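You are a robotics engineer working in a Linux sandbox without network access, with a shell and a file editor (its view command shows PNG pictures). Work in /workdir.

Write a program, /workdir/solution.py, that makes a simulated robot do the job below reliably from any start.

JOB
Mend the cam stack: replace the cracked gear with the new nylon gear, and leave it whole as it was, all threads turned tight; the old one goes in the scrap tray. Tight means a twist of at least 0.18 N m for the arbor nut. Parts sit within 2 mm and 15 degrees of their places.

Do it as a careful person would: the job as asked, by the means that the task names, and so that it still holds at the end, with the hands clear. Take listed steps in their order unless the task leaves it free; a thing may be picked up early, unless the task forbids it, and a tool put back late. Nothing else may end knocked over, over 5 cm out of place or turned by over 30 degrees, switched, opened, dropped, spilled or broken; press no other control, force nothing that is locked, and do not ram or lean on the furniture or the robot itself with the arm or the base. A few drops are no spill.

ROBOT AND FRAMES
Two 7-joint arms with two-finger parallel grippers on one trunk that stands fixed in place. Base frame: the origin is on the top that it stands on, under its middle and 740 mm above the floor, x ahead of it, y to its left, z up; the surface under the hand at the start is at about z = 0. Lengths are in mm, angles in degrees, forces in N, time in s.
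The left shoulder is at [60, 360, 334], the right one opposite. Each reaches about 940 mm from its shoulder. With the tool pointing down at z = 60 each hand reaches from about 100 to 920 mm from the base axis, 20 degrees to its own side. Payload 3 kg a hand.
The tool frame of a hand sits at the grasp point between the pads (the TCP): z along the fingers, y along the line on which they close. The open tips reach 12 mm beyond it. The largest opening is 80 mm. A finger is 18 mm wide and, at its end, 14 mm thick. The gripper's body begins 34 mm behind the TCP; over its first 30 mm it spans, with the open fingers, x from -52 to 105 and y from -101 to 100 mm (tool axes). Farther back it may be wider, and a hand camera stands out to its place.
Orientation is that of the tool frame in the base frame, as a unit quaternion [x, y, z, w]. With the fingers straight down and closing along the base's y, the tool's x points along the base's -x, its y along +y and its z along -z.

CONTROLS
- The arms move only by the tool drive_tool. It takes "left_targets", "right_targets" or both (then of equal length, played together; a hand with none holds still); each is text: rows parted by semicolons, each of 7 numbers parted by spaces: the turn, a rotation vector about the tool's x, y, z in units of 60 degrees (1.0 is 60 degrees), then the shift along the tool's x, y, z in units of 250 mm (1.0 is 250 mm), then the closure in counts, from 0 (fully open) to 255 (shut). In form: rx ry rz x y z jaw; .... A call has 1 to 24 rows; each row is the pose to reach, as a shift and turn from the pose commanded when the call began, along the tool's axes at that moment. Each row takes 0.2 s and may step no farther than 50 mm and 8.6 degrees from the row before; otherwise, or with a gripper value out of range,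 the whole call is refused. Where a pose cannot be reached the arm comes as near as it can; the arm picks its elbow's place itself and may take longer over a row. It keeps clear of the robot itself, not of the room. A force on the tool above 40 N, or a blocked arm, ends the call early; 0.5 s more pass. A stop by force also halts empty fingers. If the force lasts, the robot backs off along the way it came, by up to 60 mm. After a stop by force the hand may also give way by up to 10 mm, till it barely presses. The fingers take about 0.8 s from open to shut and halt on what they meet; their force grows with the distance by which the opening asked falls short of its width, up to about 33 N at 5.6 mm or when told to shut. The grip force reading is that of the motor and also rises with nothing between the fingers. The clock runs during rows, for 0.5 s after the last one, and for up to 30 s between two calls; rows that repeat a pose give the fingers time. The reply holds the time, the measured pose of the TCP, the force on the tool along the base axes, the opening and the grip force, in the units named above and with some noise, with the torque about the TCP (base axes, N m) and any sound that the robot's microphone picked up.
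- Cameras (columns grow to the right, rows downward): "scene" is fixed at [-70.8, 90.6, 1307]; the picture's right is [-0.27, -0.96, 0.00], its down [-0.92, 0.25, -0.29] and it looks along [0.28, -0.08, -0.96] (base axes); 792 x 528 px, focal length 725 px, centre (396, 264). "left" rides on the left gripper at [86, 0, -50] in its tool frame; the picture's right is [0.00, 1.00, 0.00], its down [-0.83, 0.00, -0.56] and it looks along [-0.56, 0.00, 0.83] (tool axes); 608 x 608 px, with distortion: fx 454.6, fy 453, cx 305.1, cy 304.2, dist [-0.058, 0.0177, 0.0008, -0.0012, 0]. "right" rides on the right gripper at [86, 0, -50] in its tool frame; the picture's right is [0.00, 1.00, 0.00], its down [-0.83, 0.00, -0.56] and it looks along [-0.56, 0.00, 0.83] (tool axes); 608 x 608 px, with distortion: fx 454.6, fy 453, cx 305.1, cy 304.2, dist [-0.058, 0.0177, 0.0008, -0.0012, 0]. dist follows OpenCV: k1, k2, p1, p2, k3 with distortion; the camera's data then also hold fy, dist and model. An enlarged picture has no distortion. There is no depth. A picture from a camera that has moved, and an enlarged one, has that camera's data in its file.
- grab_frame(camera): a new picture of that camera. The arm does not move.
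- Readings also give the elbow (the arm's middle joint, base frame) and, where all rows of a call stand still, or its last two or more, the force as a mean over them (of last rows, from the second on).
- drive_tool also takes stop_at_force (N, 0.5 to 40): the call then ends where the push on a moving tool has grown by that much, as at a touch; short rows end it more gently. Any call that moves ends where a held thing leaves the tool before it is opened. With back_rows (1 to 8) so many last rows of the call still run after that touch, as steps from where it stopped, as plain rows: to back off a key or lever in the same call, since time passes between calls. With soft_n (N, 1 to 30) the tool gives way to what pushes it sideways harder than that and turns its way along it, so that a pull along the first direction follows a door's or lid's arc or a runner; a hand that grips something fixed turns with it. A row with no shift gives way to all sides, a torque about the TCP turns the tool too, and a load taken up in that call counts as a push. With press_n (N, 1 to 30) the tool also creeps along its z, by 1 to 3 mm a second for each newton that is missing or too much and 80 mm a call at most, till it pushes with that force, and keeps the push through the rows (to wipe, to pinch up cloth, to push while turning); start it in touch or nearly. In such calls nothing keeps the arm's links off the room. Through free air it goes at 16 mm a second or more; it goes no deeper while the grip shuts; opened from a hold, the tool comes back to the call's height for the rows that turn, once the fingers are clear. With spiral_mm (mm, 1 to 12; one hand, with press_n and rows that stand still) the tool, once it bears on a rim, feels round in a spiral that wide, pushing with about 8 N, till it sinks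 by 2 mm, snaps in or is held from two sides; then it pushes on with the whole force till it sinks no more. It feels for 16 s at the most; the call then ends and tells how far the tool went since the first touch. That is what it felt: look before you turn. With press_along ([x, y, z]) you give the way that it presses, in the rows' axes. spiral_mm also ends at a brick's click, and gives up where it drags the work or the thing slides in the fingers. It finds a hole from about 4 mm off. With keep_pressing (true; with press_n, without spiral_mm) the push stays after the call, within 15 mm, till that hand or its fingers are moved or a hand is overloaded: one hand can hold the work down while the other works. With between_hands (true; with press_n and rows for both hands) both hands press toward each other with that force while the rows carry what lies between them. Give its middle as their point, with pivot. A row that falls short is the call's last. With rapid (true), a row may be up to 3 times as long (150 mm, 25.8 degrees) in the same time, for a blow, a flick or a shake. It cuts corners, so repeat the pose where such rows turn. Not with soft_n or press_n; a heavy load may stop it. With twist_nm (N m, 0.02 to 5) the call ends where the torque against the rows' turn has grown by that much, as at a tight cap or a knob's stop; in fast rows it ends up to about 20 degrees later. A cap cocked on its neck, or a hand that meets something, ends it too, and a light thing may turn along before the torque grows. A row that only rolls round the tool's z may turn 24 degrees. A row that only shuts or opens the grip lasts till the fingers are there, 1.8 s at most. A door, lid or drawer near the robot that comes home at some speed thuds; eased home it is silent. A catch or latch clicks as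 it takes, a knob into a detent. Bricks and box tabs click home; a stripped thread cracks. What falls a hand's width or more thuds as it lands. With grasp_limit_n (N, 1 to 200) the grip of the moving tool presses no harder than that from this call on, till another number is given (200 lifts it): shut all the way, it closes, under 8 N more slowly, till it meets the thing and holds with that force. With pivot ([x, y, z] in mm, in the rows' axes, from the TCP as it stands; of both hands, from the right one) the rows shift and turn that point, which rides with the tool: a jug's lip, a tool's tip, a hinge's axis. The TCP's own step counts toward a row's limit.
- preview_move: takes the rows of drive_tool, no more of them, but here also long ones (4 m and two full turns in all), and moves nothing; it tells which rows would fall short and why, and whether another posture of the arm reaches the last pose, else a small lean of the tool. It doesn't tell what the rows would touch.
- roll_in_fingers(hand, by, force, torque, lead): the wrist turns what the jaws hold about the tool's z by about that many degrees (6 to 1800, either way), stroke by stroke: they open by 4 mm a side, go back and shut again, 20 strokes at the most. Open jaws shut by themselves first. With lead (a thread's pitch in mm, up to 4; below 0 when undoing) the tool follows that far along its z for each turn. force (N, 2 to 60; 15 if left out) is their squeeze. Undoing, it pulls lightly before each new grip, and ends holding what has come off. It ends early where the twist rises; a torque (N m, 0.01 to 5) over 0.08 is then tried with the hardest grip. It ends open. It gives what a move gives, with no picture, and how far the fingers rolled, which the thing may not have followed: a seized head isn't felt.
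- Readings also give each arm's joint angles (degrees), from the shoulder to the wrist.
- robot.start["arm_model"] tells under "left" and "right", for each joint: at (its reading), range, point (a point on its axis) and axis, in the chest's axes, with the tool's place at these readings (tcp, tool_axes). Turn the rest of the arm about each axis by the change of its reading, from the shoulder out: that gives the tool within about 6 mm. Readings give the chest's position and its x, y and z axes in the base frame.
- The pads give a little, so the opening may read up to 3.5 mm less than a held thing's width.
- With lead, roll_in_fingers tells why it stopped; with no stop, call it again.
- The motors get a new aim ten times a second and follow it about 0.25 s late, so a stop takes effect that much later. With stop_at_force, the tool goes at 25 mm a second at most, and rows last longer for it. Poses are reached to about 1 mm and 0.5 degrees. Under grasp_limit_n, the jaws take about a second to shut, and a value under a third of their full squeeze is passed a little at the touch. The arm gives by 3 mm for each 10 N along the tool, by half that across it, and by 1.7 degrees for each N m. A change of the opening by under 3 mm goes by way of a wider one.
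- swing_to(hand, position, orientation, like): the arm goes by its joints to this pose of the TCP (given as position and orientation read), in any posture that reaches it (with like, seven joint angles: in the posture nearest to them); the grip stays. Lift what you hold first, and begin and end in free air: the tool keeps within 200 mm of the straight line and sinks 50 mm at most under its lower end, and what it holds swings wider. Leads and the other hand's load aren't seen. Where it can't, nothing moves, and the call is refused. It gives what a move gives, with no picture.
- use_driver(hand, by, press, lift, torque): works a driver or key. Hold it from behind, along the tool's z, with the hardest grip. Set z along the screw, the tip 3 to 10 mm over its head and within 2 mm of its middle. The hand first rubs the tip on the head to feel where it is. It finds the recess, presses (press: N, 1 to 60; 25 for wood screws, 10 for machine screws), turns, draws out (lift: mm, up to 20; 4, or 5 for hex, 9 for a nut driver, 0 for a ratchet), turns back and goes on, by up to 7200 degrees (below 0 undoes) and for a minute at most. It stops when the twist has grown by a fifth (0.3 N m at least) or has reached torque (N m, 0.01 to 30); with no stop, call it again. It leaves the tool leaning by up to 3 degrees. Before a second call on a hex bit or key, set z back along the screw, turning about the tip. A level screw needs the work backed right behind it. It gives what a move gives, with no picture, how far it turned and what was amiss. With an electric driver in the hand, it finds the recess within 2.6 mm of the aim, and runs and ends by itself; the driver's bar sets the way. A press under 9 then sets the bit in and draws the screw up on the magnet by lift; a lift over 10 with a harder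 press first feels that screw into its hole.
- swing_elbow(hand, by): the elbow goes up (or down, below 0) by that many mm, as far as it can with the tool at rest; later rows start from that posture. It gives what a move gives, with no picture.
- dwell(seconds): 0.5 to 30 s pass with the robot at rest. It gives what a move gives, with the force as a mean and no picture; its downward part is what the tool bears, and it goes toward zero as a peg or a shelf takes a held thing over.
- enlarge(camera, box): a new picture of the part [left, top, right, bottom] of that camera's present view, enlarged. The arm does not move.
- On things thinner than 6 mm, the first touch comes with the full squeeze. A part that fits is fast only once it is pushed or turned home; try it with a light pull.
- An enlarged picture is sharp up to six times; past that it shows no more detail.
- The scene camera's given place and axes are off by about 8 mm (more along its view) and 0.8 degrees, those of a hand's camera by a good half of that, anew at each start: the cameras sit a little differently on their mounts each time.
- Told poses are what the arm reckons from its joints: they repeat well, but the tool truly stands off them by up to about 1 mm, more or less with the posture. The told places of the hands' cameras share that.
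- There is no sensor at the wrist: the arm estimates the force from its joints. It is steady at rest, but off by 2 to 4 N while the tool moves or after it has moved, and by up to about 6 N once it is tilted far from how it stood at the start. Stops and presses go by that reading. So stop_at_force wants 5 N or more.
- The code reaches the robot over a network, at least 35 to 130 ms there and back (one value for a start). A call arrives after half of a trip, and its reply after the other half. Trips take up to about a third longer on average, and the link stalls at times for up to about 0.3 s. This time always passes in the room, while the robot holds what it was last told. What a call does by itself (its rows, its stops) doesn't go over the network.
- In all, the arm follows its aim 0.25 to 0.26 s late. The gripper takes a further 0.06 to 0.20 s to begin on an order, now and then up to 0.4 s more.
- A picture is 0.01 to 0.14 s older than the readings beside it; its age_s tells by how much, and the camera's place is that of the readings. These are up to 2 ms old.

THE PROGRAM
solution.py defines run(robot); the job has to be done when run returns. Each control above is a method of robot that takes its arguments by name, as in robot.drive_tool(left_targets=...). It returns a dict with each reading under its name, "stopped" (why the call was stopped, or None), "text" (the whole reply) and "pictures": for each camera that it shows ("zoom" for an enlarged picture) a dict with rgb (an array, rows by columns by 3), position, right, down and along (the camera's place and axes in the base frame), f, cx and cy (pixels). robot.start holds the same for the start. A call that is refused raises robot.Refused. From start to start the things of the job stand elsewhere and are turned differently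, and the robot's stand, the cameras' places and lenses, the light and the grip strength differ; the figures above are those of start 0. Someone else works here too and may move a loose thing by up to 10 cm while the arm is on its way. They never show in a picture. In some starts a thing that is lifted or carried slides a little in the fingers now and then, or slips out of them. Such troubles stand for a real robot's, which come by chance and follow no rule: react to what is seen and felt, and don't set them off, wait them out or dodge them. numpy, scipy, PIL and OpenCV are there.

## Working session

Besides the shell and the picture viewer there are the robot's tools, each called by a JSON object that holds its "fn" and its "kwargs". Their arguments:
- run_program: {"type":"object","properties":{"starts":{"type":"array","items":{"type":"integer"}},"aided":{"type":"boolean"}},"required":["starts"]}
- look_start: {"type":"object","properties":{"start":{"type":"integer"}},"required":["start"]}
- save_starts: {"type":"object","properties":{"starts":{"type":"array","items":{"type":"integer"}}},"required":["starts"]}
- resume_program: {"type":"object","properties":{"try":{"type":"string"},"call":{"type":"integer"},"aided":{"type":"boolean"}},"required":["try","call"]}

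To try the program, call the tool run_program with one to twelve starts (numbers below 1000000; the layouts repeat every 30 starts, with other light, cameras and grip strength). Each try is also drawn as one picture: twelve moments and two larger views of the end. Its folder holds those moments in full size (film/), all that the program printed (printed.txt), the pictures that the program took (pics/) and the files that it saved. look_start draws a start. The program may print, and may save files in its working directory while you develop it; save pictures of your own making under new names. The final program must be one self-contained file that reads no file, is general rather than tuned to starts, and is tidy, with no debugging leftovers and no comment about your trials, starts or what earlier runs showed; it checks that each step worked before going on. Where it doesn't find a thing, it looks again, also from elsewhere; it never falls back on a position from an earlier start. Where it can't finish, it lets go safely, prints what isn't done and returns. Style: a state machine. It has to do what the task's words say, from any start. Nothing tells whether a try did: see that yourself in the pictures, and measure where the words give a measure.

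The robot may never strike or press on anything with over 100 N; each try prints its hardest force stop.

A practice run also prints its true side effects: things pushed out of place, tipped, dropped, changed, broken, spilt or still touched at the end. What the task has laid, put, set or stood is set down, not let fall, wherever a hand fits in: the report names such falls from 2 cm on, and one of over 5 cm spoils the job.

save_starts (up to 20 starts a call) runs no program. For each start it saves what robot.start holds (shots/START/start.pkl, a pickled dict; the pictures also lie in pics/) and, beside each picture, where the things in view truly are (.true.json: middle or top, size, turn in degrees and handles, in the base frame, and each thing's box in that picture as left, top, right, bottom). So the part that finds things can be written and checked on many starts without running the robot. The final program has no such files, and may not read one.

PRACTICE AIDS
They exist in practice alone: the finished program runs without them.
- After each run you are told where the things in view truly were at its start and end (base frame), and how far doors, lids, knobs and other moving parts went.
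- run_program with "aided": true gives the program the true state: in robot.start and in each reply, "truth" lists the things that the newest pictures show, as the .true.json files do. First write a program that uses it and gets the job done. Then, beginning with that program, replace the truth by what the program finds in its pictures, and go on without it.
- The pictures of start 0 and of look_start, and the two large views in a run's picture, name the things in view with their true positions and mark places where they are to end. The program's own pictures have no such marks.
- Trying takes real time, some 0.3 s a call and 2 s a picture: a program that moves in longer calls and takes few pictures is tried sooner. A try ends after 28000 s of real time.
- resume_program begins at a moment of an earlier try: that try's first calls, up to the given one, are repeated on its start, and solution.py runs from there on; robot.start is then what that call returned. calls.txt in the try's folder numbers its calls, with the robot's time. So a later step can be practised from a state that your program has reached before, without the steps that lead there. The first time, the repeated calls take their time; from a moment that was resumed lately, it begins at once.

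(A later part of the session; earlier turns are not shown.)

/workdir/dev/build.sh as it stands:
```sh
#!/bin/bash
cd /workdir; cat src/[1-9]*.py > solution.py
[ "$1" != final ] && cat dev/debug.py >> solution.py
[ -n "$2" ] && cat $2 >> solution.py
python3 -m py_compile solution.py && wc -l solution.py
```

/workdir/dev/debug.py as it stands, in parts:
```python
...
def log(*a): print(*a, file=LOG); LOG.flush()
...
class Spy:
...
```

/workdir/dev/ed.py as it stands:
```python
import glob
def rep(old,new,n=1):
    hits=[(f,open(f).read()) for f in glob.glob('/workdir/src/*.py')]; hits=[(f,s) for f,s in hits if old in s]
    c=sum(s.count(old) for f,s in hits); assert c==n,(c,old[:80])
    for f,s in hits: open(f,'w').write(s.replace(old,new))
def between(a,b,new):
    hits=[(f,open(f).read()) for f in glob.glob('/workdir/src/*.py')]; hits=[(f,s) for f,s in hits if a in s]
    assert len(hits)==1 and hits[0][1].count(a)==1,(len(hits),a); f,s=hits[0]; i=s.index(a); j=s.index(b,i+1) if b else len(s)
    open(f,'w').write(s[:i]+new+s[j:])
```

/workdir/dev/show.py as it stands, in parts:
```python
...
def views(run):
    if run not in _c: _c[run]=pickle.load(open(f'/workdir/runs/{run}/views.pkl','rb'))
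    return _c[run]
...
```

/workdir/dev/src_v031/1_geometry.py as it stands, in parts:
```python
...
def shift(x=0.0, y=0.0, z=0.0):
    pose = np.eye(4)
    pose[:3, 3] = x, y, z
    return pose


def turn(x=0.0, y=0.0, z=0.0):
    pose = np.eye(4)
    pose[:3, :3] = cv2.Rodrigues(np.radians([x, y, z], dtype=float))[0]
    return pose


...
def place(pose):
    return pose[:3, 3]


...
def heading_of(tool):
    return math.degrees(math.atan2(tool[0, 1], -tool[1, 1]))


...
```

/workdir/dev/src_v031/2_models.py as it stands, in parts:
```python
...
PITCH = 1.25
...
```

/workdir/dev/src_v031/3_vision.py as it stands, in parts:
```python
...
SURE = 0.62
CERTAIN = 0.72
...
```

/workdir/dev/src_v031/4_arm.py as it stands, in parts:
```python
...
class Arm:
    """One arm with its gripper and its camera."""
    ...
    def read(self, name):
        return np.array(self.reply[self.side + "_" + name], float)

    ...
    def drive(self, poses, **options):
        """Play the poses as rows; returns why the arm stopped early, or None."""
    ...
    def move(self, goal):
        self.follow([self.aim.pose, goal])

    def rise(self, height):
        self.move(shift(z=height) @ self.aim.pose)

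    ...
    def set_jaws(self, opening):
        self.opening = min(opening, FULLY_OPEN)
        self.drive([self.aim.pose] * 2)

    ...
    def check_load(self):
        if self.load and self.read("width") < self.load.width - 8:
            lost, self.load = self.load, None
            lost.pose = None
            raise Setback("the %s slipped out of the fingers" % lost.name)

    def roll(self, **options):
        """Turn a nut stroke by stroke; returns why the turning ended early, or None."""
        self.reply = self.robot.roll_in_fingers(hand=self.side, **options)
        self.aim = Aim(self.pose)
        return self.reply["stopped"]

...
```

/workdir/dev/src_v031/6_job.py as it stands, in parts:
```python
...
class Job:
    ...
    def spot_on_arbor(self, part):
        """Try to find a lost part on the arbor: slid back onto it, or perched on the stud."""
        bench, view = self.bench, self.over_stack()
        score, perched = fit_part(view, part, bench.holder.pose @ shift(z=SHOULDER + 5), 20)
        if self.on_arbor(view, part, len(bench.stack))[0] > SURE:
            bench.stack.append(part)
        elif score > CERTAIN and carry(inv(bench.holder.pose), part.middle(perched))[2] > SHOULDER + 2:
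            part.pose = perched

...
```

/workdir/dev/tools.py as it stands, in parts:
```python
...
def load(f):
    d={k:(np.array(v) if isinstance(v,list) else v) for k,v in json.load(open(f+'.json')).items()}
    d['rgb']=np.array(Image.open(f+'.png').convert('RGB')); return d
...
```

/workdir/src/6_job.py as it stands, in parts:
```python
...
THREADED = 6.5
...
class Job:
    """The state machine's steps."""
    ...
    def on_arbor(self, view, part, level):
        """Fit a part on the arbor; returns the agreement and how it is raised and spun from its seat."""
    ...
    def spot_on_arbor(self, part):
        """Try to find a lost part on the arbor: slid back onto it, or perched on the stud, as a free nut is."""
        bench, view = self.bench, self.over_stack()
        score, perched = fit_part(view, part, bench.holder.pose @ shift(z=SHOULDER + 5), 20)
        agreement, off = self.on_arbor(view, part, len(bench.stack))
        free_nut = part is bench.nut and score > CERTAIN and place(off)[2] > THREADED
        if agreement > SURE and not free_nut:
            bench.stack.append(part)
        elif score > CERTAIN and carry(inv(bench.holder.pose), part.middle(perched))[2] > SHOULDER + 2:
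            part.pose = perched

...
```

{"fn": "resume_program", "kwargs": {"try": "034_start15", "call": 406, "aided": true}}

```text
start 15: the program ran to its end; ended at 1057 s after 47 calls; force stops 0; side effects: none; picture: runs/035_start15/film.png
truly, at the start (base frame, mm): nylon gear middle [164.0, 29.0, 20.0], turned 12.0 degrees; pattern cam middle [270.0, 170.0, 56.0], turned -90.0 degrees; pattern cam middle [270.0, 170.0, 67.0], turned -90.0 degrees; pattern cam middle [270.0, 170.0, 78.0], turned -90.0 degrees; pattern cam middle [270.0, 170.0, 89.0], turned -90.0 degrees; arbor nut middle [270.0, 170.0, 102.0], turned -90.0 degrees; cracked gear middle [270.0, 170.0, 42.0], turned -90.0 degrees; cams scrap top [345.0, -5.0, 15.0], turned -90.0 degrees; cam stack leaflet middle [557.0, 175.0, 133.0], turned -90.0 degrees; scrap tray middle [345.0, -5.0, 20.0], turned -90.0 degrees
truly, at the end (base frame, mm): nylon gear middle [269.0, 169.0, 42.0], turned -90.0 degrees; pattern cam middle [269.0, 170.0, 56.0], turned -91.0 degrees; pattern cam middle [269.0, 170.0, 67.0], turned -91.0 degrees; pattern cam middle [269.0, 169.0, 78.0], turned -91.0 degrees; pattern cam middle [269.0, 169.0, 89.0], turned -91.0 degrees; arbor nut middle [269.0, 169.0, 102.0], turned 128.0 degrees; cracked gear middle [344.0, -5.0, 24.0], turned -90.0 degrees; cams scrap top [345.0, -5.0, 15.0], turned -90.0 degrees; cam arbor holder middle [269.0, 169.0, 59.0], turned -90.0 degrees; cam stack job board middle [295.0, 170.0, 6.0], turned -90.0 degrees; scrap tray middle [345.0, -5.0, 20.0], turned -90.0 degrees; cam stack leaflet middle [557.0, 175.0, 133.0], turned -90.0 degrees
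start nut -32.0 holder -90.0 h -64.9 Tz 0.0
None
rolled nut -123.0 holder -90.0 h -155.6 Tz 0.04
shut nut -123.0 holder -90.0 h -64.5 Tz -0.07
  15 nut -138.0 holder -90.0 h -80.0 Tz -0.03
  30 nut -153.0 holder -90.0 h -94.9 Tz -0.05
  45 nut -168.0 holder -90.0 h -110.0 Tz -0.07
shut nut -168.0 holder -90.0 h -65.0 Tz -0.02
  15 nut 177.0 holder -90.0 h -80.0 Tz -0.11
  30 nut 162.0 holder -90.0 h -94.8 Tz -0.24
  45 nut 147.0 holder -90.0 h -109.5 Tz 0.15
shut nut 147.0 holder -90.0 h -64.8 Tz -0.06
  15 nut 135.0 holder -90.0 h -79.3 Tz 0.17
  30 nut 130.0 holder -90.0 h -94.8 Tz 0.08
  45 nut 130.0 holder -90.0 h -109.5 Tz 0.17
shut nut 130.0 holder -90.0 h -65.0 Tz -0.15
  15 nut 129.0 holder -90.0 h -79.8 Tz -0.07
  30 nut 129.0 holder -90.0 h -94.5 Tz 0.13
  45 nut 128.0 holder -90.0 h -109.4 Tz 0.14
end nut 128.0 holder -90.0 h -64.8 Tz -0.05
```

```bash
cd /workdir && grep roll runs/034_start65/calls.txt | tail -2; cat > dev/x_tight.py <<'E'

def run(robot):
    raw = robot; robot = Spy(robot)
    arm = Arm(robot, "right"); arm.opening = 43
    def say(tag):
        o = raw.grab_frame(camera="right")
        t = {t['name']: t['yaw'] for t in o.get('truth', [])}
        print(tag, 'nut', t.get('arbor nut'), 'holder', t.get('cam arbor holder', t.get('pattern cam')), 'h %.1f' % heading_of(arm.pose), 'Tz', arm.read('wrist_torque')[2], 'F', arm.read('force'), 'g', arm.read('gripper_force'))
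    grip = shift(z=-1.9) @ arm.pose
    say('start')
    print(arm.roll(by=810, force=30, lead=PITCH, torque=0.08)); say('0.08')
    for t in (0.18, 0.24):
        arm.set_jaws(43); arm.move(grip)
        print(arm.roll(by=180, force=30, lead=PITCH, torque=t)); say(t)
    for dx in (0, -1):
        grip = shift(dx, dx) @ grip
        arm.set_jaws(43); arm.move(grip)
        for k in range(3):
            arm.set_jaws(0)
            arm.drive([grip @ turn(z=b) for b in range(3, 46, 3)]); say('twist %d' % dx)
            arm.set_jaws(43); arm.move(grip)
    arm.rise(40)
E
dev/build.sh debug dev/x_tight.py
```

```text
406 1000.2 s roll_in_fingers
430 1059.8 s roll_in_fingers
1856 solution.py
```

{"fn": "resume_program", "kwargs": {"try": "034_start65", "call": 405, "aided": true}}

```text
start 65: the program ran to its end; ended at 1104 s after 46 calls; force stops 0; side effects: none; picture: runs/036_start65/film.png
truly, at the start (base frame, mm): nylon gear middle [129.0, -76.0, 16.0], turned -124.0 degrees; pattern cam middle [270.0, 120.0, 56.0], turned -90.0 degrees; pattern cam middle [270.0, 120.0, 67.0], turned -90.0 degrees; pattern cam middle [270.0, 120.0, 78.0], turned -90.0 degrees; pattern cam middle [270.0, 120.0, 89.0], turned -90.0 degrees; arbor nut middle [270.0, 120.0, 102.0], turned -90.0 degrees; cracked gear middle [270.0, 120.0, 42.0], turned -90.0 degrees; cams scrap top [267.0, -70.0, 15.0], turned 136.0 degrees; cam stack leaflet middle [564.0, 199.0, 133.0], turned -89.0 degrees; cam arbor holder middle [270.0, 120.0, 59.0], turned -90.0 degrees; cam stack job board middle [295.0, 120.0, 6.0], turned -90.0 degrees; scrap tray middle [267.0, -70.0, 20.0], turned 136.0 degrees
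truly, at the end (base frame, mm): nylon gear middle [269.0, 119.0, 42.0], turned -91.0 degrees; pattern cam middle [269.0, 119.0, 56.0], turned -91.0 degrees; pattern cam middle [269.0, 119.0, 67.0], turned -91.0 degrees; pattern cam middle [269.0, 119.0, 78.0], turned -91.0 degrees; pattern cam middle [269.0, 119.0, 89.0], turned -91.0 degrees; arbor nut middle [269.0, 119.0, 102.0], turned 82.0 degrees; cam arbor holder middle [269.0, 119.0, 59.0], turned -90.0 degrees; cam stack job board middle [295.0, 120.0, 6.0], turned -90.0 degrees; scrap tray middle [266.0, -70.0, 20.0], turned 136.0 degrees; cam stack leaflet middle [564.0, 199.0, 133.0], turned -89.0 degrees
start nut -68.0 holder -90.0 h -64.9 Tz 0.1 F [ 0.4  1.6 -0.4] g 0.0
the twist at the wrist rose to the torque asked for
0.08 nut 113.0 holder -90.0 h 175.6 Tz 0.04 F [ 0.1  0.9 -1.5] g 0.0
the twist at the wrist rose to the torque asked for
0.18 nut 98.0 holder -90.0 h -75.7 Tz 0.03 F [ 0.8  0.6 -1.4] g 0.1
the twist at the wrist rose to the torque asked for
0.24 nut 94.0 holder -90.0 h -73.7 Tz 0.06 F [ 1.3 -0.5 -1. ] g 0.1
twist 0 nut 86.0 holder -90.0 h -109.2 Tz 0.32 F [ 0.3  0.4 -0.7] g 39.6
twist 0 nut 85.0 holder -90.0 h -109.2 Tz 0.25 F [ 0.1  0.2 -0.5] g 39.8
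twist 0 nut 84.0 holder -90.0 h -109.5 Tz 0.17 F [0.5 0.9 0.1] g 40.5
twist -1 nut 83.0 holder -90.0 h -109.5 Tz 0.2 F [5.4 1.8 0.3] g 40.2
twist -1 nut 83.0 holder -90.0 h -109.4 Tz 0.18 F [ 2.9  1.9 -1. ] g 39.8
twist -1 nut 82.0 holder -90.0 h -109.6 Tz 0.14 F [ 4.3  1.3 -1. ] g 39.9
```

```bash
cd /workdir && cat > dev/x_nutdrop.py <<'E'

DONE = set()
def drop(arm, tag):
    if arm.load and arm.load.name == 'arbor nut' and tag not in DONE:
        DONE.add(tag); print('TEST DROP', tag); log('!! TEST DROP', tag)
        arm.set_jaws(34); arm.move(shift(z=17) @ arm.aim.pose); arm.set_jaws(14); arm.check_load()
_rise = Arm.rise
def rise(s, h):
    if h == 17: drop(s, 'off')
    return _rise(s, h)
Arm.rise = rise
_slide = Job.slide_on
def slide(s, *a):
    drop(s.arm, 'on'); return _slide(s, *a)
Job.slide_on = slide
E
dev/build.sh debug dev/x_nutdrop.py
```

```text
1849 solution.py
```

{"fn": "run_program", "kwargs": {"starts": [73,15,60,72]}}

```text
start 73: the program ran to its end; ended at 1146 s after 520 calls; force stops 0; side effects: none; picture: runs/037_start73/film.png
truly, at the start (base frame, mm): nylon gear middle [220.0, -69.0, 20.0], turned -34.0 degrees; pattern cam middle [320.0, 70.0, 56.0], turned -90.0 degrees; pattern cam middle [320.0, 70.0, 67.0], turned -90.0 degrees; pattern cam middle [320.0, 70.0, 78.0], turned -90.0 degrees; pattern cam middle [320.0, 70.0, 89.0], turned -90.0 degrees; arbor nut middle [320.0, 70.0, 102.0], turned -90.0 degrees; cracked gear middle [320.0, 70.0, 42.0], turned -90.0 degrees; cams scrap top [342.0, -121.0, 15.0], turned -161.0 degrees; cam stack leaflet middle [612.0, 69.0, 133.0], turned -90.0 degrees; cam arbor holder middle [320.0, 70.0, 59.0], turned -90.0 degrees; cam stack job board middle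 [345.0, 70.0, 6.0], turned -90.0 degrees
truly, at the end (base frame, mm): nylon gear middle [318.0, 64.0, 42.0], turned -89.0 degrees; pattern cam middle [318.0, 65.0, 56.0], turned -89.0 degrees; pattern cam middle [318.0, 65.0, 67.0], turned -89.0 degrees; pattern cam middle [318.0, 64.0, 78.0], turned -89.0 degrees; pattern cam middle [318.0, 64.0, 89.0], turned -89.0 degrees; arbor nut middle [317.0, 64.0, 102.0], turned 91.0 degrees; cracked gear middle [340.0, -119.0, 24.0], turned -103.0 degrees; cams scrap top [342.0, -121.0, 15.0], turned -161.0 degrees
TEST DROP off
Setback: the arbor nut slipped out of the fingers
Setback: the arbor nut is caught
TEST DROP on
Setback: the arbor nut slipped out of the fingers
Done: the stack stands on the nylon gear, its nut is tight, and the cracked gear is in the tray.
cpu 84

start 15: the program ran to its end; ended at 1217 s after 558 calls; force stops 0; side effects: none; picture: runs/037_start15/film.png
truly, at the start (base frame, mm): nylon gear middle [164.0, 29.0, 20.0], turned 12.0 degrees; pattern cam middle [270.0, 170.0, 56.0], turned -90.0 degrees; pattern cam middle [270.0, 170.0, 67.0], turned -90.0 degrees; pattern cam middle [270.0, 170.0, 78.0], turned -90.0 degrees; pattern cam middle [270.0, 170.0, 89.0], turned -90.0 degrees; arbor nut middle [270.0, 170.0, 102.0], turned -90.0 degrees; cracked gear middle [270.0, 170.0, 42.0], turned -90.0 degrees; cams scrap top [345.0, -5.0, 15.0], turned -90.0 degrees; cam stack leaflet middle [557.0, 175.0, 133.0], turned -90.0 degrees; scrap tray middle [345.0, -5.0, 20.0], turned -90.0 degrees
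truly, at the end (base frame, mm): nylon gear middle [269.0, 168.0, 42.0], turned -90.0 degrees; pattern cam middle [269.0, 168.0, 56.0], turned -90.0 degrees; pattern cam middle [269.0, 168.0, 67.0], turned -90.0 degrees; pattern cam middle [269.0, 168.0, 78.0], turned -90.0 degrees; pattern cam middle [269.0, 168.0, 89.0], turned -90.0 degrees; cracked gear middle [345.0, -5.0, 24.0], turned -90.0 degrees; cams scrap top [345.0, -5.0, 15.0], turned -90.0 degrees
TEST DROP off
Setback: the arbor nut slipped out of the fingers
Setback: the arbor nut is caught
TEST DROP on
Setback: the arbor nut slipped out of the fingers
Setback: the arbor nut is caught
Done: the stack stands on the nylon gear, its nut is tight, and the cracked gear is in the tray.
cpu 83

start 60: the program ran to its end; ended at 620 s after 407 calls; force stops 0; side effects: none; picture: runs/037_start60/film.png
truly, at the start (base frame, mm): nylon gear middle [370.0, 26.0, 20.0], turned 106.0 degrees; pattern cam middle [270.0, 20.0, 56.0], turned -90.0 degrees; pattern cam middle [270.0, 20.0, 67.0], turned -90.0 degrees; pattern cam middle [270.0, 20.0, 78.0], turned -90.0 degrees; pattern cam middle [270.0, 20.0, 89.0], turned -90.0 degrees; arbor nut middle [270.0, 20.0, 102.0], turned -90.0 degrees; cracked gear middle [270.0, 20.0, 42.0], turned -90.0 degrees; cams scrap top [345.0, -155.0, 15.0], turned -90.0 degrees; cam stack leaflet middle [565.0, 20.0, 133.0], turned -90.0 degrees; scrap tray middle [345.0, -155.0, 20.0], turned -90.0 degrees
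truly, at the end (base frame, mm): nylon gear middle [370.0, 26.0, 20.0], turned 106.0 degrees; pattern cam middle [270.0, 17.0, 57.0], turned -90.0 degrees; pattern cam middle [270.0, 17.0, 68.0], turned -90.0 degrees; pattern cam middle [270.0, 17.0, 79.0], turned -90.0 degrees; pattern cam middle [270.0, 17.0, 90.0], turned -90.0 degrees; arbor nut middle [460.0, 210.0, 12.0], turned 90.0 degrees; cracked gear middle [270.0, 17.0, 42.0], turned -90.0 degrees; cams scrap top [345.0, -155.0, 15.0], turned -90.0 degrees
TEST DROP off
Setback: the arbor nut slipped out of the fingers
Setback: the arbor nut slipped out of the fingers
Setback: the arbor nut is not where it was
Setback: the arbor nut is not where it was
Setback: the arbor nut is not where it was
Setback: the arbor nut is not where it was
Setback: the arbor nut is not where it was
Setback: the arbor nut is not where it was
Setback: the arbor nut is not where it was
Setback: the arbor nut is not where it was
Setback: the arbor nut is not where it was
Setback: the arbor nut is not where it was
Not done: the nylon gear is not in its place on the arbor; the red cam is not in its place on the arbor; the blue cam is not in its place on the arbor; the green cam is not in its place on the arbor; the black cam is not in its place on the arbor; the arbor nut is not tight on the mended stack; the cracked gear is not in the scrap tray.
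cpu 79

start 72: the program ran to its end; ended at 1088 s after 487 calls; force stops 0; side effects: none; picture: runs/037_start72/film.png
truly, at the start (base frame, mm): nylon gear middle [151.0, -103.0, 20.0], turned 91.0 degrees; pattern cam middle [270.0, 70.0, 56.0], turned -90.0 degrees; pattern cam middle [270.0, 70.0, 67.0], turned -90.0 degrees; pattern cam middle [270.0, 70.0, 78.0], turned -90.0 degrees; pattern cam middle [270.0, 70.0, 89.0], turned -90.0 degrees; arbor nut middle [270.0, 70.0, 102.0], turned -90.0 degrees; cracked gear middle [270.0, 70.0, 42.0], turned -90.0 degrees; cams scrap top [345.0, -105.0, 15.0], turned -90.0 degrees; cam stack leaflet middle [565.0, 78.0, 133.0], turned -91.0 degrees; cam stack job board middle [295.0, 70.0, 6.0], turned -90.0 degrees; cam arbor holder middle [270.0, 70.0, 59.0], turned -90.0 degrees
truly, at the end (base frame, mm): nylon gear middle [271.0, 68.0, 42.0], turned -91.0 degrees; pattern cam middle [271.0, 68.0, 56.0], turned -96.0 degrees; pattern cam middle [271.0, 68.0, 67.0], turned -91.0 degrees; pattern cam middle [271.0, 68.0, 78.0], turned -91.0 degrees; pattern cam middle [271.0, 68.0, 89.0], turned -91.0 degrees; arbor nut middle [271.0, 68.0, 102.0], turned 71.0 degrees; cracked gear middle [347.0, -107.0, 24.0], turned -75.0 degrees; cams scrap top [345.0, -105.0, 15.0], turned -90.0 degrees
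TEST DROP off
Setback: the arbor nut slipped out of the fingers
Setback: the arbor nut is caught
TEST DROP on
Setback: the arbor nut slipped out of the fingers
Done: the stack stands on the nylon gear, its nut is tight, and the cracked gear is in the tray.
cpu 69
```

```bash
cd /workdir && grep -A34 "TEST DROP off" runs/037_start73/log.txt | sed -E 's/ q \[[^]]*\]//' | grep -v swing | cut -c1-140; echo ======; grep -A66 "TEST DROP off" runs/037_start60/log.txt | sed -E 's/ q \[[^]]*\]//' | grep -v swing | cut -c1-140 | sed -n 9,70p
```

```text
!! TEST DROP off
    drive r t258.9  [319.3, 69.9, 127.9] h105.2 s0.6 F [-1.3, 1.3, 1.5] Tz 0.01 w 33.7  
    drive r t260.0  [319.6, 70.0, 144.5] h105.2 s0.6 F [-0.9, 0.8, 1.3] Tz 0.02 w 33.7  
    drive r t261.2  [319.6, 70.0, 144.5] h105.2 s0.6 F [-0.9, 0.9, 1.3] Tz 0.06 w 13.7  
!! unscrew Setback the arbor nut slipped out of the fingers
== recover None t 261.2
    drive r t262.2  [319.6, 70.0, 144.4] h105.2 s0.6 F [-0.6, 1.0, 1.1] Tz 0.07 w 21.8  
    drive r t263.8 {'stop': 15} [320.4, 69.2, 164.0] h105.2 s0.6 F [0.7, 0.6, 1.8] Tz 0.02 w 21.8  
== search None t 263.8
    drive r t270.7  [319.4, 69.4, 157.6] h0.3 s40.0 F [-0.3, 1.6, 2.5] Tz 0.26 w 79.9  
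  v11 fit_level arbor holder 0.87 (319.3 69.5 10.7 y-0.1 t0.0) 0.0s
  v11 fit_part arbor nut 0.86 (319.4 69.9 102.2 y-0.1 t0.0) 0.2s
  v11 on_arbor arbor nut 0.80 rise 7.98 (0.2 0.3 92.0 y-0.0 t0.0)
    drive r t273.6  [319.0, 69.7, 247.9] h-0.0 s20.0 F [1.5, 1.6, 0.5] Tz 0.01 w 79.9  
  v12 fit_part arbor nut 0.65 (319.1 69.5 101.5 y-0.1 t0.0) 0.2s
== clear_away None t 273.6
    drive r t276.9  [318.8, 69.3, 173.8] h-0.1 s40.1 F [0.7, 1.4, 2.6] Tz 0.13 w 42.9  
  v13 fit_part arbor nut 0.85 (319.6 69.5 102.2 y-0.1 t0.0) 0.1s
    drive r t278.2  [319.0, 69.4, 137.8] h-0.1 s39.9 F [-1.1, 0.8, 2.0] Tz 0.11 w 42.9  
    drive r t279.8 {'stop': 8} [319.1, 69.5, 122.3] h-0.2 s39.9 F [-0.2, 0.4, 3.6] Tz 0.2 w 42.9  
    drive r t280.9 {'stop': 8} [319.2, 69.5, 118.6] h-0.2 s39.9 F [0.7, 1.7, 3.9] Tz 0.12 w 42.9  
    drive r t282.3  [319.1, 70.0, 118.8] h-0.1 s39.9 F [0.4, 3.4, 3.6] Tz 0.17 w 27.0  
    drive r t283.4 {'stop': 9} [318.3, 68.8, 118.3] h-0.2 s39.9 F [-2.0, -2.6, 3.4] Tz 0.11 w 27.4 stopped in row 2 (right hand): the force 
    drive r t284.4 {'stop': 9} [318.4, 68.4, 118.3] h-0.1 s40.0 F [-2.5, -1.3, 3.6] Tz 0.15 w 27.0 stopped in row 2 (right hand): the force 
    drive r t285.7  [318.8, 69.3, 118.2] h-0.3 s40.0 F [0.0, 0.9, 2.3] Tz 0.19 w 35.1  
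!! clear_away Setback the arbor nut is caught
== recover None t 285.7
    drive r t286.9  [318.8, 69.3, 118.2] h0.3 s40.0 F [-0.6, 0.9, 5.2] Tz 0.19 w 42.9  
    drive r t288.9 {'stop': 15} [319.1, 70.2, 151.9] h0.3 s40.0 F [-0.3, 1.1, 1.4] Tz 0.02 w 42.9  
== search None t 288.9
    drive r t291.9  [319.2, 70.1, 157.4] h0.3 s40.0 F [-0.2, -0.8, 2.2] Tz 0.02 w 79.9  
  v14 fit_level arbor holder 0.87 (318.8 67.9 10.8 y0.6 t0.0) 0.0s
  v14 fit_part arbor nut 0.87 (318.8 68.3 102.3 y0.6 t0.0) 0.1s
======
== search None t 268.2
    drive r t274.9  [268.3, 20.6, 157.4] h0.1 s40.3 F [-2.3, 2.7, 1.2] Tz 0.01 w 80.0  
    drive r t275.8  [268.3, 20.5, 157.4] h0.1 s40.2 F [-2.2, 2.6, 1.4] Tz 0.01 w 80.0  
  v11 fit_level arbor holder 0.79 (268.9 19.8 10.9 y0.0 t0.0) 0.0s
  v11 fit_part arbor nut 0.88 (269.0 20.2 101.6 y0.0 t0.0) 0.1s
  v11 on_arbor arbor nut 0.84 rise 7.40 (0.2 0.5 91.4 y-0.0 t0.0)
    drive r t278.8  [268.6, 20.2, 247.4] h0.2 s19.9 F [0.7, 1.4, 2.3] Tz 0.03 w 80.0  
  v12 fit_part arbor nut 0.63 (270.5 19.9 112.1 y0.0 t6.0) 0.3s
== clear_away None t 278.8
    drive r t283.6  [276.9, 20.2, 183.8] h-0.1 s33.9 F [-0.4, 1.9, 1.6] Tz 0.03 w 43.0  
  v13 fit_part arbor nut 0.72 (272.0 20.1 111.5 y0.0 t0.0) 0.2s
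    drive r t285.1  [271.7, 20.1, 146.9] h0.4 s39.9 F [-1.2, 2.8, 0.5] Tz 0.02 w 43.0  
    drive r t286.8 {'stop': 8} [271.4, 20.0, 131.6] h0.4 s39.9 F [-0.5, 1.1, 1.0] Tz 0.14 w 43.0  
    drive r t287.8 {'stop': 8} [271.6, 19.8, 128.2] h0.5 s39.9 F [-1.4, 2.5, 0.9] Tz 0.11 w 43.0  
    drive r t289.3  [271.6, 20.2, 128.3] h0.4 s40.0 F [-2.1, 5.5, 1.9] Tz 0.03 w 26.4  
    drive r t290.4 {'stop': 9} [272.5, 19.5, 131.3] h0.3 s40.1 F [0.1, -3.8, 11.1] Tz 0.05 w 26.6 stopped in row 2 (right hand): the force o
    drive r t292.5 {'stop': 9} [270.4, 20.7, 160.1] h-0.0 s39.9 F [-0.6, 0.7, 1.2] Tz 0.01 w 26.6  
  v14 fit_part arbor nut 0.70 (270.3 20.5 140.7 y-0.3 t0.2) 0.2s
  grip True [ 0.09  0.15 19.42] h0.0 s40.0 roll -0.4
== park arbor nut t 292.5
    drive r t313.5  [354.0, 97.7, 142.8] h-64.9 s23.2 F [-1.1, 3.3, 1.5] Tz -0.06 w 13.9 stopped in row 17 (right hand): the held thing left
!! park Setback the arbor nut slipped out of the fingers
== recover None t 313.5
    drive r t314.8  [354.9, 96.5, 143.3] h-65.0 s23.1 F [-0.3, 1.5, 0.2] Tz -0.02 w 22.1  
    drive r t316.4 {'stop': 15} [355.7, 95.4, 164.0] h-65.0 s23.1 F [-0.5, 0.8, 2.6] Tz 0.14 w 22.1  
== search None t 316.4
    drive r t322.1  [267.4, 20.2, 157.7] h-0.1 s39.8 F [1.5, 2.3, 1.7] Tz 0.03 w 79.6  
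  v15 fit_level arbor holder 0.83 (269.3 17.3 10.8 y0.2 t0.0) 0.0s
  v15 fit_part arbor nut 0.23 (273.0 16.9 101.4 y0.2 t0.0) 0.4s
  v15 on_arbor arbor nut 0.16 rise -1.28 (2.1 0.4 82.7 y-0.0 t0.0)
    drive r t326.1  [369.5, -170.0, 340.0] h-19.8 s13.9 F [0.5, 1.6, 1.3] Tz -0.02 w 79.6  
  v17 fit_part arbor nut 0.23 (289.4 68.8 4.8 y0.0 t0.0) 0.3s
  v18 fit_part arbor nut 0.17 (311.4 -36.6 10.2 y-0.0 t0.0) 0.3s
  v19 fit_part arbor nut 0.25 (200.4 -43.2 52.0 y0.0 t24.0) 0.3s
  v20 fit_part arbor nut 0.23 (293.6 15.7 2.9 y0.0 t0.0) 0.3s
  v21 fit_part arbor nut 0.13 (343.5 -142.1 0.3 y-0.0 t0.0) 0.3s
    drive r t333.2  [340.7, 20.4, 340.2] h20.1 s19.8 F [0.4, 2.4, 1.7] Tz -0.01 w 79.6  
  v23 fit_part arbor nut 0.20 (381.0 -190.9 21.0 y-0.0 t0.0) 0.3s
  v24 fit_part arbor nut 0.40 (462.8 211.7 -5.6 y4.0 t30.0) 0.3s
  v25 fit_part arbor nut 0.19 (60.5 -277.8 -0.7 y0.0 t0.0) 0.4s
  v26 fit_part arbor nut 0.20 (305.1 -202.5 3.5 y-0.0 t0.0) 0.3s
  v27 fit_part arbor nut 0.25 (291.7 32.9 3.8 y0.0 t0.0) 0.3s
    drive r t340.0  [339.9, 199.4, 340.2] h55.2 s20.0 F [0.5, -1.1, 1.9] Tz -0.09 w 79.6  
  v29 fit_part arbor nut 0.26 (296.5 -22.5 -1.4 y0.0 t0.0) 0.3s
  v30 fit_part arbor nut 0.66 (456.6 211.4 -1.6 y-0.0 t0.0) 0.3s
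    drive r t344.6  [455.9, 211.3, 145.5] h-0.1 s19.9 F [0.7, 2.3, 1.9] Tz -0.01 w 79.6  
  v31 fit_part arbor nut 0.35 (465.6 210.1 11.7 y1.8 t30.6) 0.2s
!! search Setback the arbor nut is not where it was
== recover None t 344.6
    drive r t346.0  [455.8, 211.3, 145.6] h-0.1 s19.9 F [0.5, 2.1, 2.0] Tz -0.01 w 79.6  
    drive r t347.5 {'stop': 15} [456.2, 211.4, 165.7] h-0.1 s19.9 F [0.2, 0.6, 0.6] Tz 0.02 w 79.6  
== search None t 347.5
    drive r t352.4  [268.6, 16.8, 157.2] h0.4 s40.1 F [-1.0, 2.2, 1.1] Tz -0.09 w 79.6  
```

```bash
cd /workdir && python3 - <<'E'
exec(open('dev/ed.py').read())
rep('''        """Try to find a lost part on the arbor: slid back onto it, or perched on the stud, as a free nut is."""
''','''        """Try to find a lost part on the arbor: slid back onto it, or perched on the stud."""
''')
rep('''        agreement, off = self.on_arbor(view, part, len(bench.stack))
        free_nut = part is bench.nut and score > CERTAIN and place(off)[2] > THREADED
        if agreement > SURE and not free_nut:
            bench.stack.append(part)
''','''        if self.on_arbor(view, part, len(bench.stack))[0] > SURE:
            bench.stack.append(part)
''')
import pickle,cv2,numpy as np
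V=pickle.load(open('runs/037_start60/views.pkl','rb'))
ims=[cv2.resize(cv2.imdecode(V[i]['png'],1)[...,::-1],(420,420)) for i in (28,30,31)]
cv2.imwrite('/tmp/edge.png',np.hstack(ims))
E
dev/build.sh final; cat src/3_vision.py
```

```text
1764 solution.py
# -------------------------------------------------------------------------------- seeing

class View:
    """An undistorted picture of a hand camera, with the tool's pose at that moment."""

    def __init__(self, arm, picture):
        self.arm, self.tool = arm, arm.pose
        self.opening = float(arm.read("width"))
        self.rgb = np.asarray(picture["rgb"], np.float32)
        self.tone = np.sqrt(self.rgb + 8) * 16
        self.focal = picture["f"]
        self.centre = np.array([picture["cx"], picture["cy"]])
        self.size = self.rgb.shape[0]
        self.hidden = np.zeros(self.rgb.shape[:2], np.uint8)
        self.fields = {}
        axes = np.transpose([picture["right"], picture["down"], picture["along"]])
        self.tool[:3, :3] = Rotation.from_matrix(axes).as_matrix() @ CAMERA_MOUNT[:3, :3].T

    @property
    def camera(self):
        return self.tool @ self.arm.mount

    def pixels(self, seen):
        """Where points that are given in the camera's frame show."""
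        return seen[..., :2] / np.maximum(seen[..., 2:], 1) * self.focal + self.centre

    def project(self, points):
        return self.pixels(carry(inv(self.camera), points))

    def looks_onto(self, pose):
        """Whether the camera sees the pose's x-y plane from above, and not edge-on."""
        eye = place(inv(pose) @ self.camera)
        return eye[2] > 0.3 * norm(eye)

    def hide(self, points):
        """Leave the outline of a convex body out of all fits."""
        hull = cv2.convexHull(np.clip(self.project(points), -9000, 9000).astype(np.int32))
        cv2.fillConvexPoly(self.hidden, hull, 1)
        self.fields = {}

    def hide_fingers(self):
        for box in finger_boxes(self.opening):
            self.hide(carry(self.tool, corners([box + [[-1], [1]]])))

    def shows(self, pixels, border=3):
        inside = np.all((pixels > border) & (pixels < self.size - 1 - border), axis=-1)
        column, row = np.moveaxis(np.clip(pixels, 0, self.size - 1).astype(int), -1, 0)
        return inside & (self.hidden[row, column] == 0)

    def trace(self, seen):
        """Pixels and unit normals of edges that are given in the camera's frame."""
        pixels = self.pixels(seen)
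        along = pixels[:, 1] - pixels[:, 0]
        return pixels[:, 0], along[:, ::-1] * [1, -1] / (norm(along, axis=1, keepdims=True) + 1e-12)

    def field(self, cell):
        """Edge directions as doubled angles, on a grid of about that many pixels a cell."""
        size = int(np.clip(round(self.size / cell / 8) * 8, 32, self.size))
        if size not in self.fields:
            small = cv2.GaussianBlur(cv2.resize(self.tone, (size, size), interpolation=cv2.INTER_AREA), (0, 0), 0.7)
            gx, gy = cv2.Scharr(small, -1, 1, 0) / 32, cv2.Scharr(small, -1, 0, 1) / 32
            power = (gx * gx + gy * gy).sum(axis=2)
            weight = 1 / (power + 6 * np.median(power) + 6)
            weight *= cv2.resize(self.hidden, (size, size), interpolation=cv2.INTER_NEAREST) == 0
            self.fields[size] = np.dstack([weight * term.sum(axis=2) for term in (gx * gx - gy * gy, 2 * gx * gy)])
        return self.fields[size], size / self.size

    def match(self, edges, poses, reach, grain):
        """Slide each pose across the line of sight to where its edges fit; best first."""
        camera = self.camera
        back = inv(camera)
        field, zoom = self.field(grain * self.focal / carry(back, place(poses[0]))[2])
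        span = math.ceil(reach / grain)
        padded = np.pad(field, [(span, span), (span, span), (0, 0)])
        windows = sliding_window_view(padded, (2 * span + 1, 2 * span + 1), axis=(0, 1))
        found = []
        for pose in poses:
            seen = carry(back @ pose, edges)
            pixels, normals = self.trace(seen)
            cells = ((pixels + 0.5) * zoom).astype(int)
            inside = np.all((cells >= 0) & (cells < len(field)), axis=1)
            scores = np.tensordot(doubled(normals[inside]), windows[cells[inside, 1], cells[inside, 0]], 2)
            row, column = np.unravel_index(scores.argmax(), scores.shape)
            across = np.array([column - span, row - span, 0]) / zoom / self.focal * seen[:, 0, 2].mean()
            found.append((scores.max(), shift(*camera[:3, :3] @ across) @ pose))
        return [pose for _, pose in sorted(found, key=lambda entry: -entry[0])]

    def edges_near(self, seen, reach):
        """For each model edge the nearest strong edge of the picture, its normal and a weight."""
        pixels, normals = self.trace(seen)
        scale = self.focal / seen[:, 0, 2].mean()
        span = max(reach * scale, 1.5)
        steps = np.arange(-span - 1, span + 1.01, 0.5)
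        line = (pixels[:, None] + steps[:, None] * normals[:, None]).astype(np.float32)
        smooth = cv2.GaussianBlur(self.tone, (0, 0), 1.1)
        profile = cv2.remap(smooth, line[..., 0], line[..., 1], cv2.INTER_LINEAR, borderMode=cv2.BORDER_REPLICATE)
        slope, steps = norm(profile[:, 2:] - profile[:, :-2], axis=2), steps[2:-2]
        before, here, after = slope[:, :-2], slope[:, 1:-1], slope[:, 2:]
        merit = np.sqrt(here) * (here >= before) * (here >= after) * np.exp(-0.7 * (steps / span) ** 2)
        best = np.arange(len(merit)), merit.argmax(axis=1)
        peak = 0.25 * (before[best] - after[best]) / (before[best] - 2 * here[best] + after[best] - 1e-6)
        found = pixels + (steps[best[1]] + np.clip(peak, -0.5, 0.5))[:, None] * normals
        weight = np.clip(here[best] / 5 - 0.2, 0, 1) * (merit[best] > 0) * self.shows(pixels)
        return found, normals / scale, weight

    def agreement(self, edges, pose, grain):
        """How well the edges that should show do show, from 0 to 1."""
        seen = carry(inv(self.camera) @ pose, edges)
        pixels, normals = self.trace(seen)
        shown = self.shows(pixels)
        field, zoom = self.field(grain * self.focal / max(seen[:, 0, 2].mean(), 20))
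        column, row = ((pixels[shown] + 0.5) * zoom).astype(int).T
        return (field[row, column] * doubled(normals[shown])).sum() / max(shown.sum(), 0.4 * len(shown))


def doubled(normals):
    x, y = normals.T
    return np.c_[x * x - y * y, 2 * x * y].astype(np.float32)


def adjust(sights, leeway, reaches):
    """Robust fit of parameters; sights(parameters) lists views with edges in their camera's frame."""
    values = np.zeros(len(leeway))
    stiffness = np.diag((0.5 / np.array(leeway, float)) ** 2)
    for reach in reaches:
        targets = [view.edges_near(seen, reach) for view, seen in sights(values)]

        def misfit(trial):
            return np.concatenate([((view.pixels(seen[:, 0]) - found) * normals).sum(axis=1)
                                   for (view, seen), (found, normals, _) in zip(sights(trial), targets)])

        error = misfit(values)
        slopes = np.array([(misfit(values + 0.01 * unit) - error) / 0.01 for unit in np.eye(len(values))])
        trust = np.concatenate([weight for _, _, weight in targets])
        for _ in range(4):
            weighted = slopes * trust / (1 + (4 * error / reach) ** 2)
            change = -np.linalg.solve(weighted @ slopes.T + stiffness, weighted @ error + stiffness @ values)
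            values, error = values + change, error + change @ slopes
    return values


LEVEL = (9, 9, 0.3, 0.02, 0.02, 9)
STEADY = (9, 9, 9, 0.4, 0.4, 0.4)
FREE = (9, 9, 9, 15, 15, 15)
FOUND = 0.5
SURE = 0.62
CERTAIN = 0.72


def fit_pose(view, edges, pose, leeway, reaches=(1.6, 1.2, 0.8, 0.5, 0.4)):
    """Refine a pose; returns how well it agrees with the view, and the pose."""
    back = inv(view.camera)
    fitted = nudge(pose, adjust(lambda step: [(view, carry(back @ nudge(pose, step), edges))], leeway, reaches))
    return view.agreement(edges, fitted, 0.62 * reaches[-1]), fitted


def best_of(fits):
    return max(fits, key=lambda fit: fit[0])


def fit_level(view, thing, guess, reach, spin):
    """Fit a thing that stands level within reach and spin of the guess."""
    guesses = [guess @ turn(z=angle) for angle in np.arange(-spin, spin + 1, 2.0)]
    rough = view.match(thing.edges, guesses, reach, 1.6 if reach > 20 else 1.0)[0]
    return fit_pose(view, thing.edges, shift(z=place(guess)[2] - place(rough)[2]) @ rough, LEVEL,
                    (5, 3, 2, 1.4, 1, 1))


def fit_face(view, part, face, guess, reach):
    """Fit one face of a part that lies about as the guess does, but spun by any angle."""
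    edges, key = np.vstack(face), face[1]
    if not part.period:
        # A plain ring hardly shows its tilt, so it keeps close to that of the guess.
        return fit_pose(view, edges, view.match(edges, [guess], reach, 0.25)[0], STEADY, (0.5, 0.3, 0.4))
    spun = [guess @ turn(z=spin) for spin in np.arange(0, part.period, 2.5)]
    pose = fit_pose(view, edges, view.match(edges, spun, reach, 0.6)[0], FREE)[1]
    pose = view.match(key, [pose @ turn(z=spin) for spin in np.arange(0, 360, part.period)], 1, 0.3)[0]
    keyed = fit_pose(view, key, pose, (1, 1, 0.1, 0.1, 0.1, 60), (1, 0.7, 0.5))[1]
    return fit_pose(view, edges, pose @ turn(z=part.period * round(yaw(inv(pose) @ keyed) / part.period)), FREE)


def leanings(view, part, guess, reach):
    """A few distinct ways in which a plain ring of the part's size may lie near the guess."""
    rim, key = part.top
    ring = np.vstack([contour(np.median(norm(rim[:, 0, :2], axis=1)), rim[0, 0, 2], 60),
                      contour(norm(key[0, 0, :2]) - 0.4, key[0, 0, 2], 20)])
    centred = guess @ shift(z=part.height / 2)
    sight = place(centred) - place(view.camera)
    guesses = [shift(*sight * depth) @ centred @ turn(x, y) @ shift(z=-part.height / 2)
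               for x, y, depth in grid(range(-48, 49, 6), range(-48, 49, 6), (-0.1, -0.05, 0, 0.05))
               if math.hypot(x, y) < 50]
    picked = []
    guesses = [pose for pose in guesses if view.looks_onto(pose @ shift(z=part.height))]
    for pose in view.match(ring, guesses or [guess], reach, 1.3)[:120]:
        if all(tilt(inv(other) @ pose) > 11 for other in picked):
            picked.append(pose)
    return picked[:5]


def fit_part(view, part, guess, reach, either_face=True):
    """Fit a part near the guess however it leans; returns the agreement and the pose."""
    faces = [(part.top, np.eye(4), 0), (part.underside, part.overturn, 0.06)]
    if not (either_face and part.period):
        faces = [faces[tilt(guess) > 90]]

    def fits(guesses, within, leaning_doubt):
        for lying, (face, flip, doubt) in itertools.product(guesses, faces):
            score, pose = fit_face(view, part, face, lying @ flip, within)
            score *= view.looks_onto(part.lying(pose) @ shift(z=part.height))
            leaning = min(tilt(part.lying(pose)), 20) / 20
            yield score - doubt * (len(faces) > 1) - leaning * leaning_doubt, pose

    guess = part.lying(guess)
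    sight = place(guess) - place(view.camera)
    doubt = 0 if part.period else 0.15
    plain = best_of(fits([shift(*sight * depth) @ guess for depth in (-0.025, 0, 0.025)], reach, doubt))
    if plain[0] > CERTAIN + 0.05:
        return plain
    return best_of([plain, *fits([levelled(guess)], reach, doubt), *fits(leanings(view, part, guess, reach), 3, doubt)])


def calibrate_on_pads(view):
    """Correct the camera's mount by where the finger pads show in a whole view."""
    arm, edges = view.arm, pad_edges(view.opening)
    offsets = grid((0, -7, 7), (0, -7, 7), sorted(range(-28, 29), key=abs))
    guesses = [view.camera @ shift(*offset) @ turn(z=roll) @ inv(arm.mount)
               for offset in offsets for roll in (0, -0.8, 0.8, -1.6, 1.6)]
    rough = view.match(edges, guesses, 8, 0.5)[0]
    score, seen_at = fit_pose(view, edges, rough, (5, 5, 5, 0.2, 0.2, 0.2), (1, 0.7, 0.5, 0.4))
    if score < 0.55:
        raise Setback("the %s camera does not show the finger pads" % arm.side)
    arm.mount = inv(seen_at) @ view.camera
    arm.pad_view = view


def calibrate_on_thing(arm, views, edges, pose):
    """Refine the mount and a level thing's pose together from views of it; returns the pose."""
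    mount, pads = arm.mount, pad_edges(arm.pad_view.opening)

    def sights(values):
        back = inv(nudge(mount, values[:6]))
        strays = values[12:].reshape(-1, 3)
        return [(arm.pad_view, carry(back, pads))] + [
            (view, carry(back @ inv(view.tool) @ shift(*stray) @ nudge(pose, values[6:12]), edges))
            for view, stray in zip(views, strays)]

    leeway = [2, 2, 2, 0.4, 0.4, 0.4, 9, 9, 0.1, 0.02, 0.02, 3] + [0.15] * (3 * len(views))
    values = adjust(sights, leeway, (3, 2, 1.2, 0.8, 0.6, 0.5))
    arm.mount = nudge(mount, values[:6])
    return nudge(pose, values[6:12])


CELL = 2.0
PLAN = np.stack(np.meshgrid(np.arange(0, 680, CELL), np.arange(-600, 620, CELL), indexing="ij"), axis=2)
# Colours as log ratios against the board's: red over green, blue over green, and brightness.
COLOURS = {"red": (0.85, 0.0, None), "blue": (-0.14, 0.47, None), "green": (-0.31, -0.27, None),
           "yellow": (0.37, -0.69, None), "white": (0.18, 0.12, 0.75), "black": (0.15, 0.15, -0.5),
           "slate": (0.09, 0.26, -0.2), "steel": (0.18, 0.12, None)}


def disc(inner, outer):
    """Averaging kernel for the plan, over a ring of these radii."""
    span = np.arange(-math.ceil(outer / CELL), math.ceil(outer / CELL) + 1) * CELL
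    radius = np.hypot(*np.meshgrid(span, span))
    ring = (radius >= inner) & (radius <= outer)
    return ring.astype(np.float32) / ring.sum()


def peaks(merit, size, least):
    """Places of the plan where the merit is the highest within about that size, best first."""
    best = (merit >= cv2.dilate(merit, np.ones((int(size),) * 2, np.uint8))) & (merit > least)
    return PLAN[best][np.argsort(-merit[best])].tolist()


class Plan:
    """A whole view laid onto the level of the board, with colours relative to the board's."""

    def __init__(self, view):
        self.view = view
        colours, self.seen = self.lay(BOARD_TOP)
        smooth = cv2.GaussianBlur(colours, (0, 0), 1.2)
        green = 1.5 * smooth[..., 1] - smooth[..., 0] - 0.5 * smooth[..., 2]
        patches = self.seen & (green > np.percentile(green[self.seen], 93) - 0.11)
        patches = cv2.morphologyEx(patches.astype(np.uint8), cv2.MORPH_OPEN, np.ones((7, 7), np.uint8))
        count, labels, stats, _ = cv2.connectedComponentsWithStats(patches)
        self.board = np.isin(labels, [k for k in range(1, count) if stats[k, cv2.CC_STAT_AREA] > 1500])
        self.reference = np.median(colours[self.board if self.board.any() else self.seen], axis=0)

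    def lay(self, level):
        pixels = self.view.project(np.dstack([PLAN, np.full(PLAN.shape[:2], level)])).astype(np.float32)
        logs = np.log(cv2.GaussianBlur(self.view.rgb, (0, 0), 0.9) + 4)
        colours = cv2.remap(logs, pixels[..., 0], pixels[..., 1], cv2.INTER_LINEAR, borderMode=cv2.BORDER_REPLICATE)
        return colours, self.view.shows(pixels)

    def likeness(self, colour, level):
        colours, seen = self.lay(level)
        colours -= self.reference
        *hue, light = COLOURS[colour]
        chroma = colours[..., [0, 2]] - colours[..., [1]]
        along, across = chroma @ hue / norm(hue), abs(chroma @ [hue[1], -hue[0]]) / norm(hue)
        like = np.clip((along - 0.8 * across) / norm(hue) * 1.5, 0, 1)
        if norm(hue) < 0.3:
            like *= np.clip((0.6 - along) / 0.2, 0, 1)
        if light:
            like *= np.clip(colours.mean(axis=2) / light, 0, 1.2) ** 2
        return (like * seen).astype(np.float32), seen

    def by_colour(self, thing, allowed):
        """Places where a patch of the thing's colour and size stands out, best first."""
        like, seen = self.likeness(thing.colour, BOARD_TOP + 11)
        size = min(thing.radius, 54)

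        def mean_over(inner, outer):
            kernel = disc(inner, outer)
            return cv2.filter2D(like, -1, kernel) / np.maximum(cv2.filter2D(np.float32(seen), -1, kernel), 0.4)

        merit = mean_over(0.3 * size, 0.8 * size) - mean_over(1.2 * size, 1.2 * size + 9)
        return peaks(merit * (allowed & (cv2.filter2D(np.float32(seen), -1, disc(0, size)) > 0.92)), size, 0.08)

    def by_shape(self, part, allowed):
        """Places where edges run round as a part's rim and its bore do, best first."""
        colours, seen = self.lay(BOARD_TOP + 12)
        gx, gy = np.gradient(colours, axis=(0, 1))
        power = (gx * gx + gy * gy).sum(axis=2)
        weight = seen / (power + 8 * np.median(power[seen]))
        field = [np.float32(weight * term.sum(axis=2)) for term in (gx * gx - gy * gy, 2 * gx * gy)]

        def roundness(inner, outer):
            kernel = disc(inner, outer)
            angle = 2 * np.arctan2(*(np.indices(kernel.shape) - len(kernel) // 2)[::-1])
            return sum(cv2.filter2D(term, -1, kernel * wave(angle)) for term, wave in zip(field, (np.cos, np.sin)))

        merit = np.minimum(roundness(0.9 * part.radius - 1, part.radius + 1), roundness(3, 7))
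        return peaks(merit * allowed, part.radius, 0.2)
```

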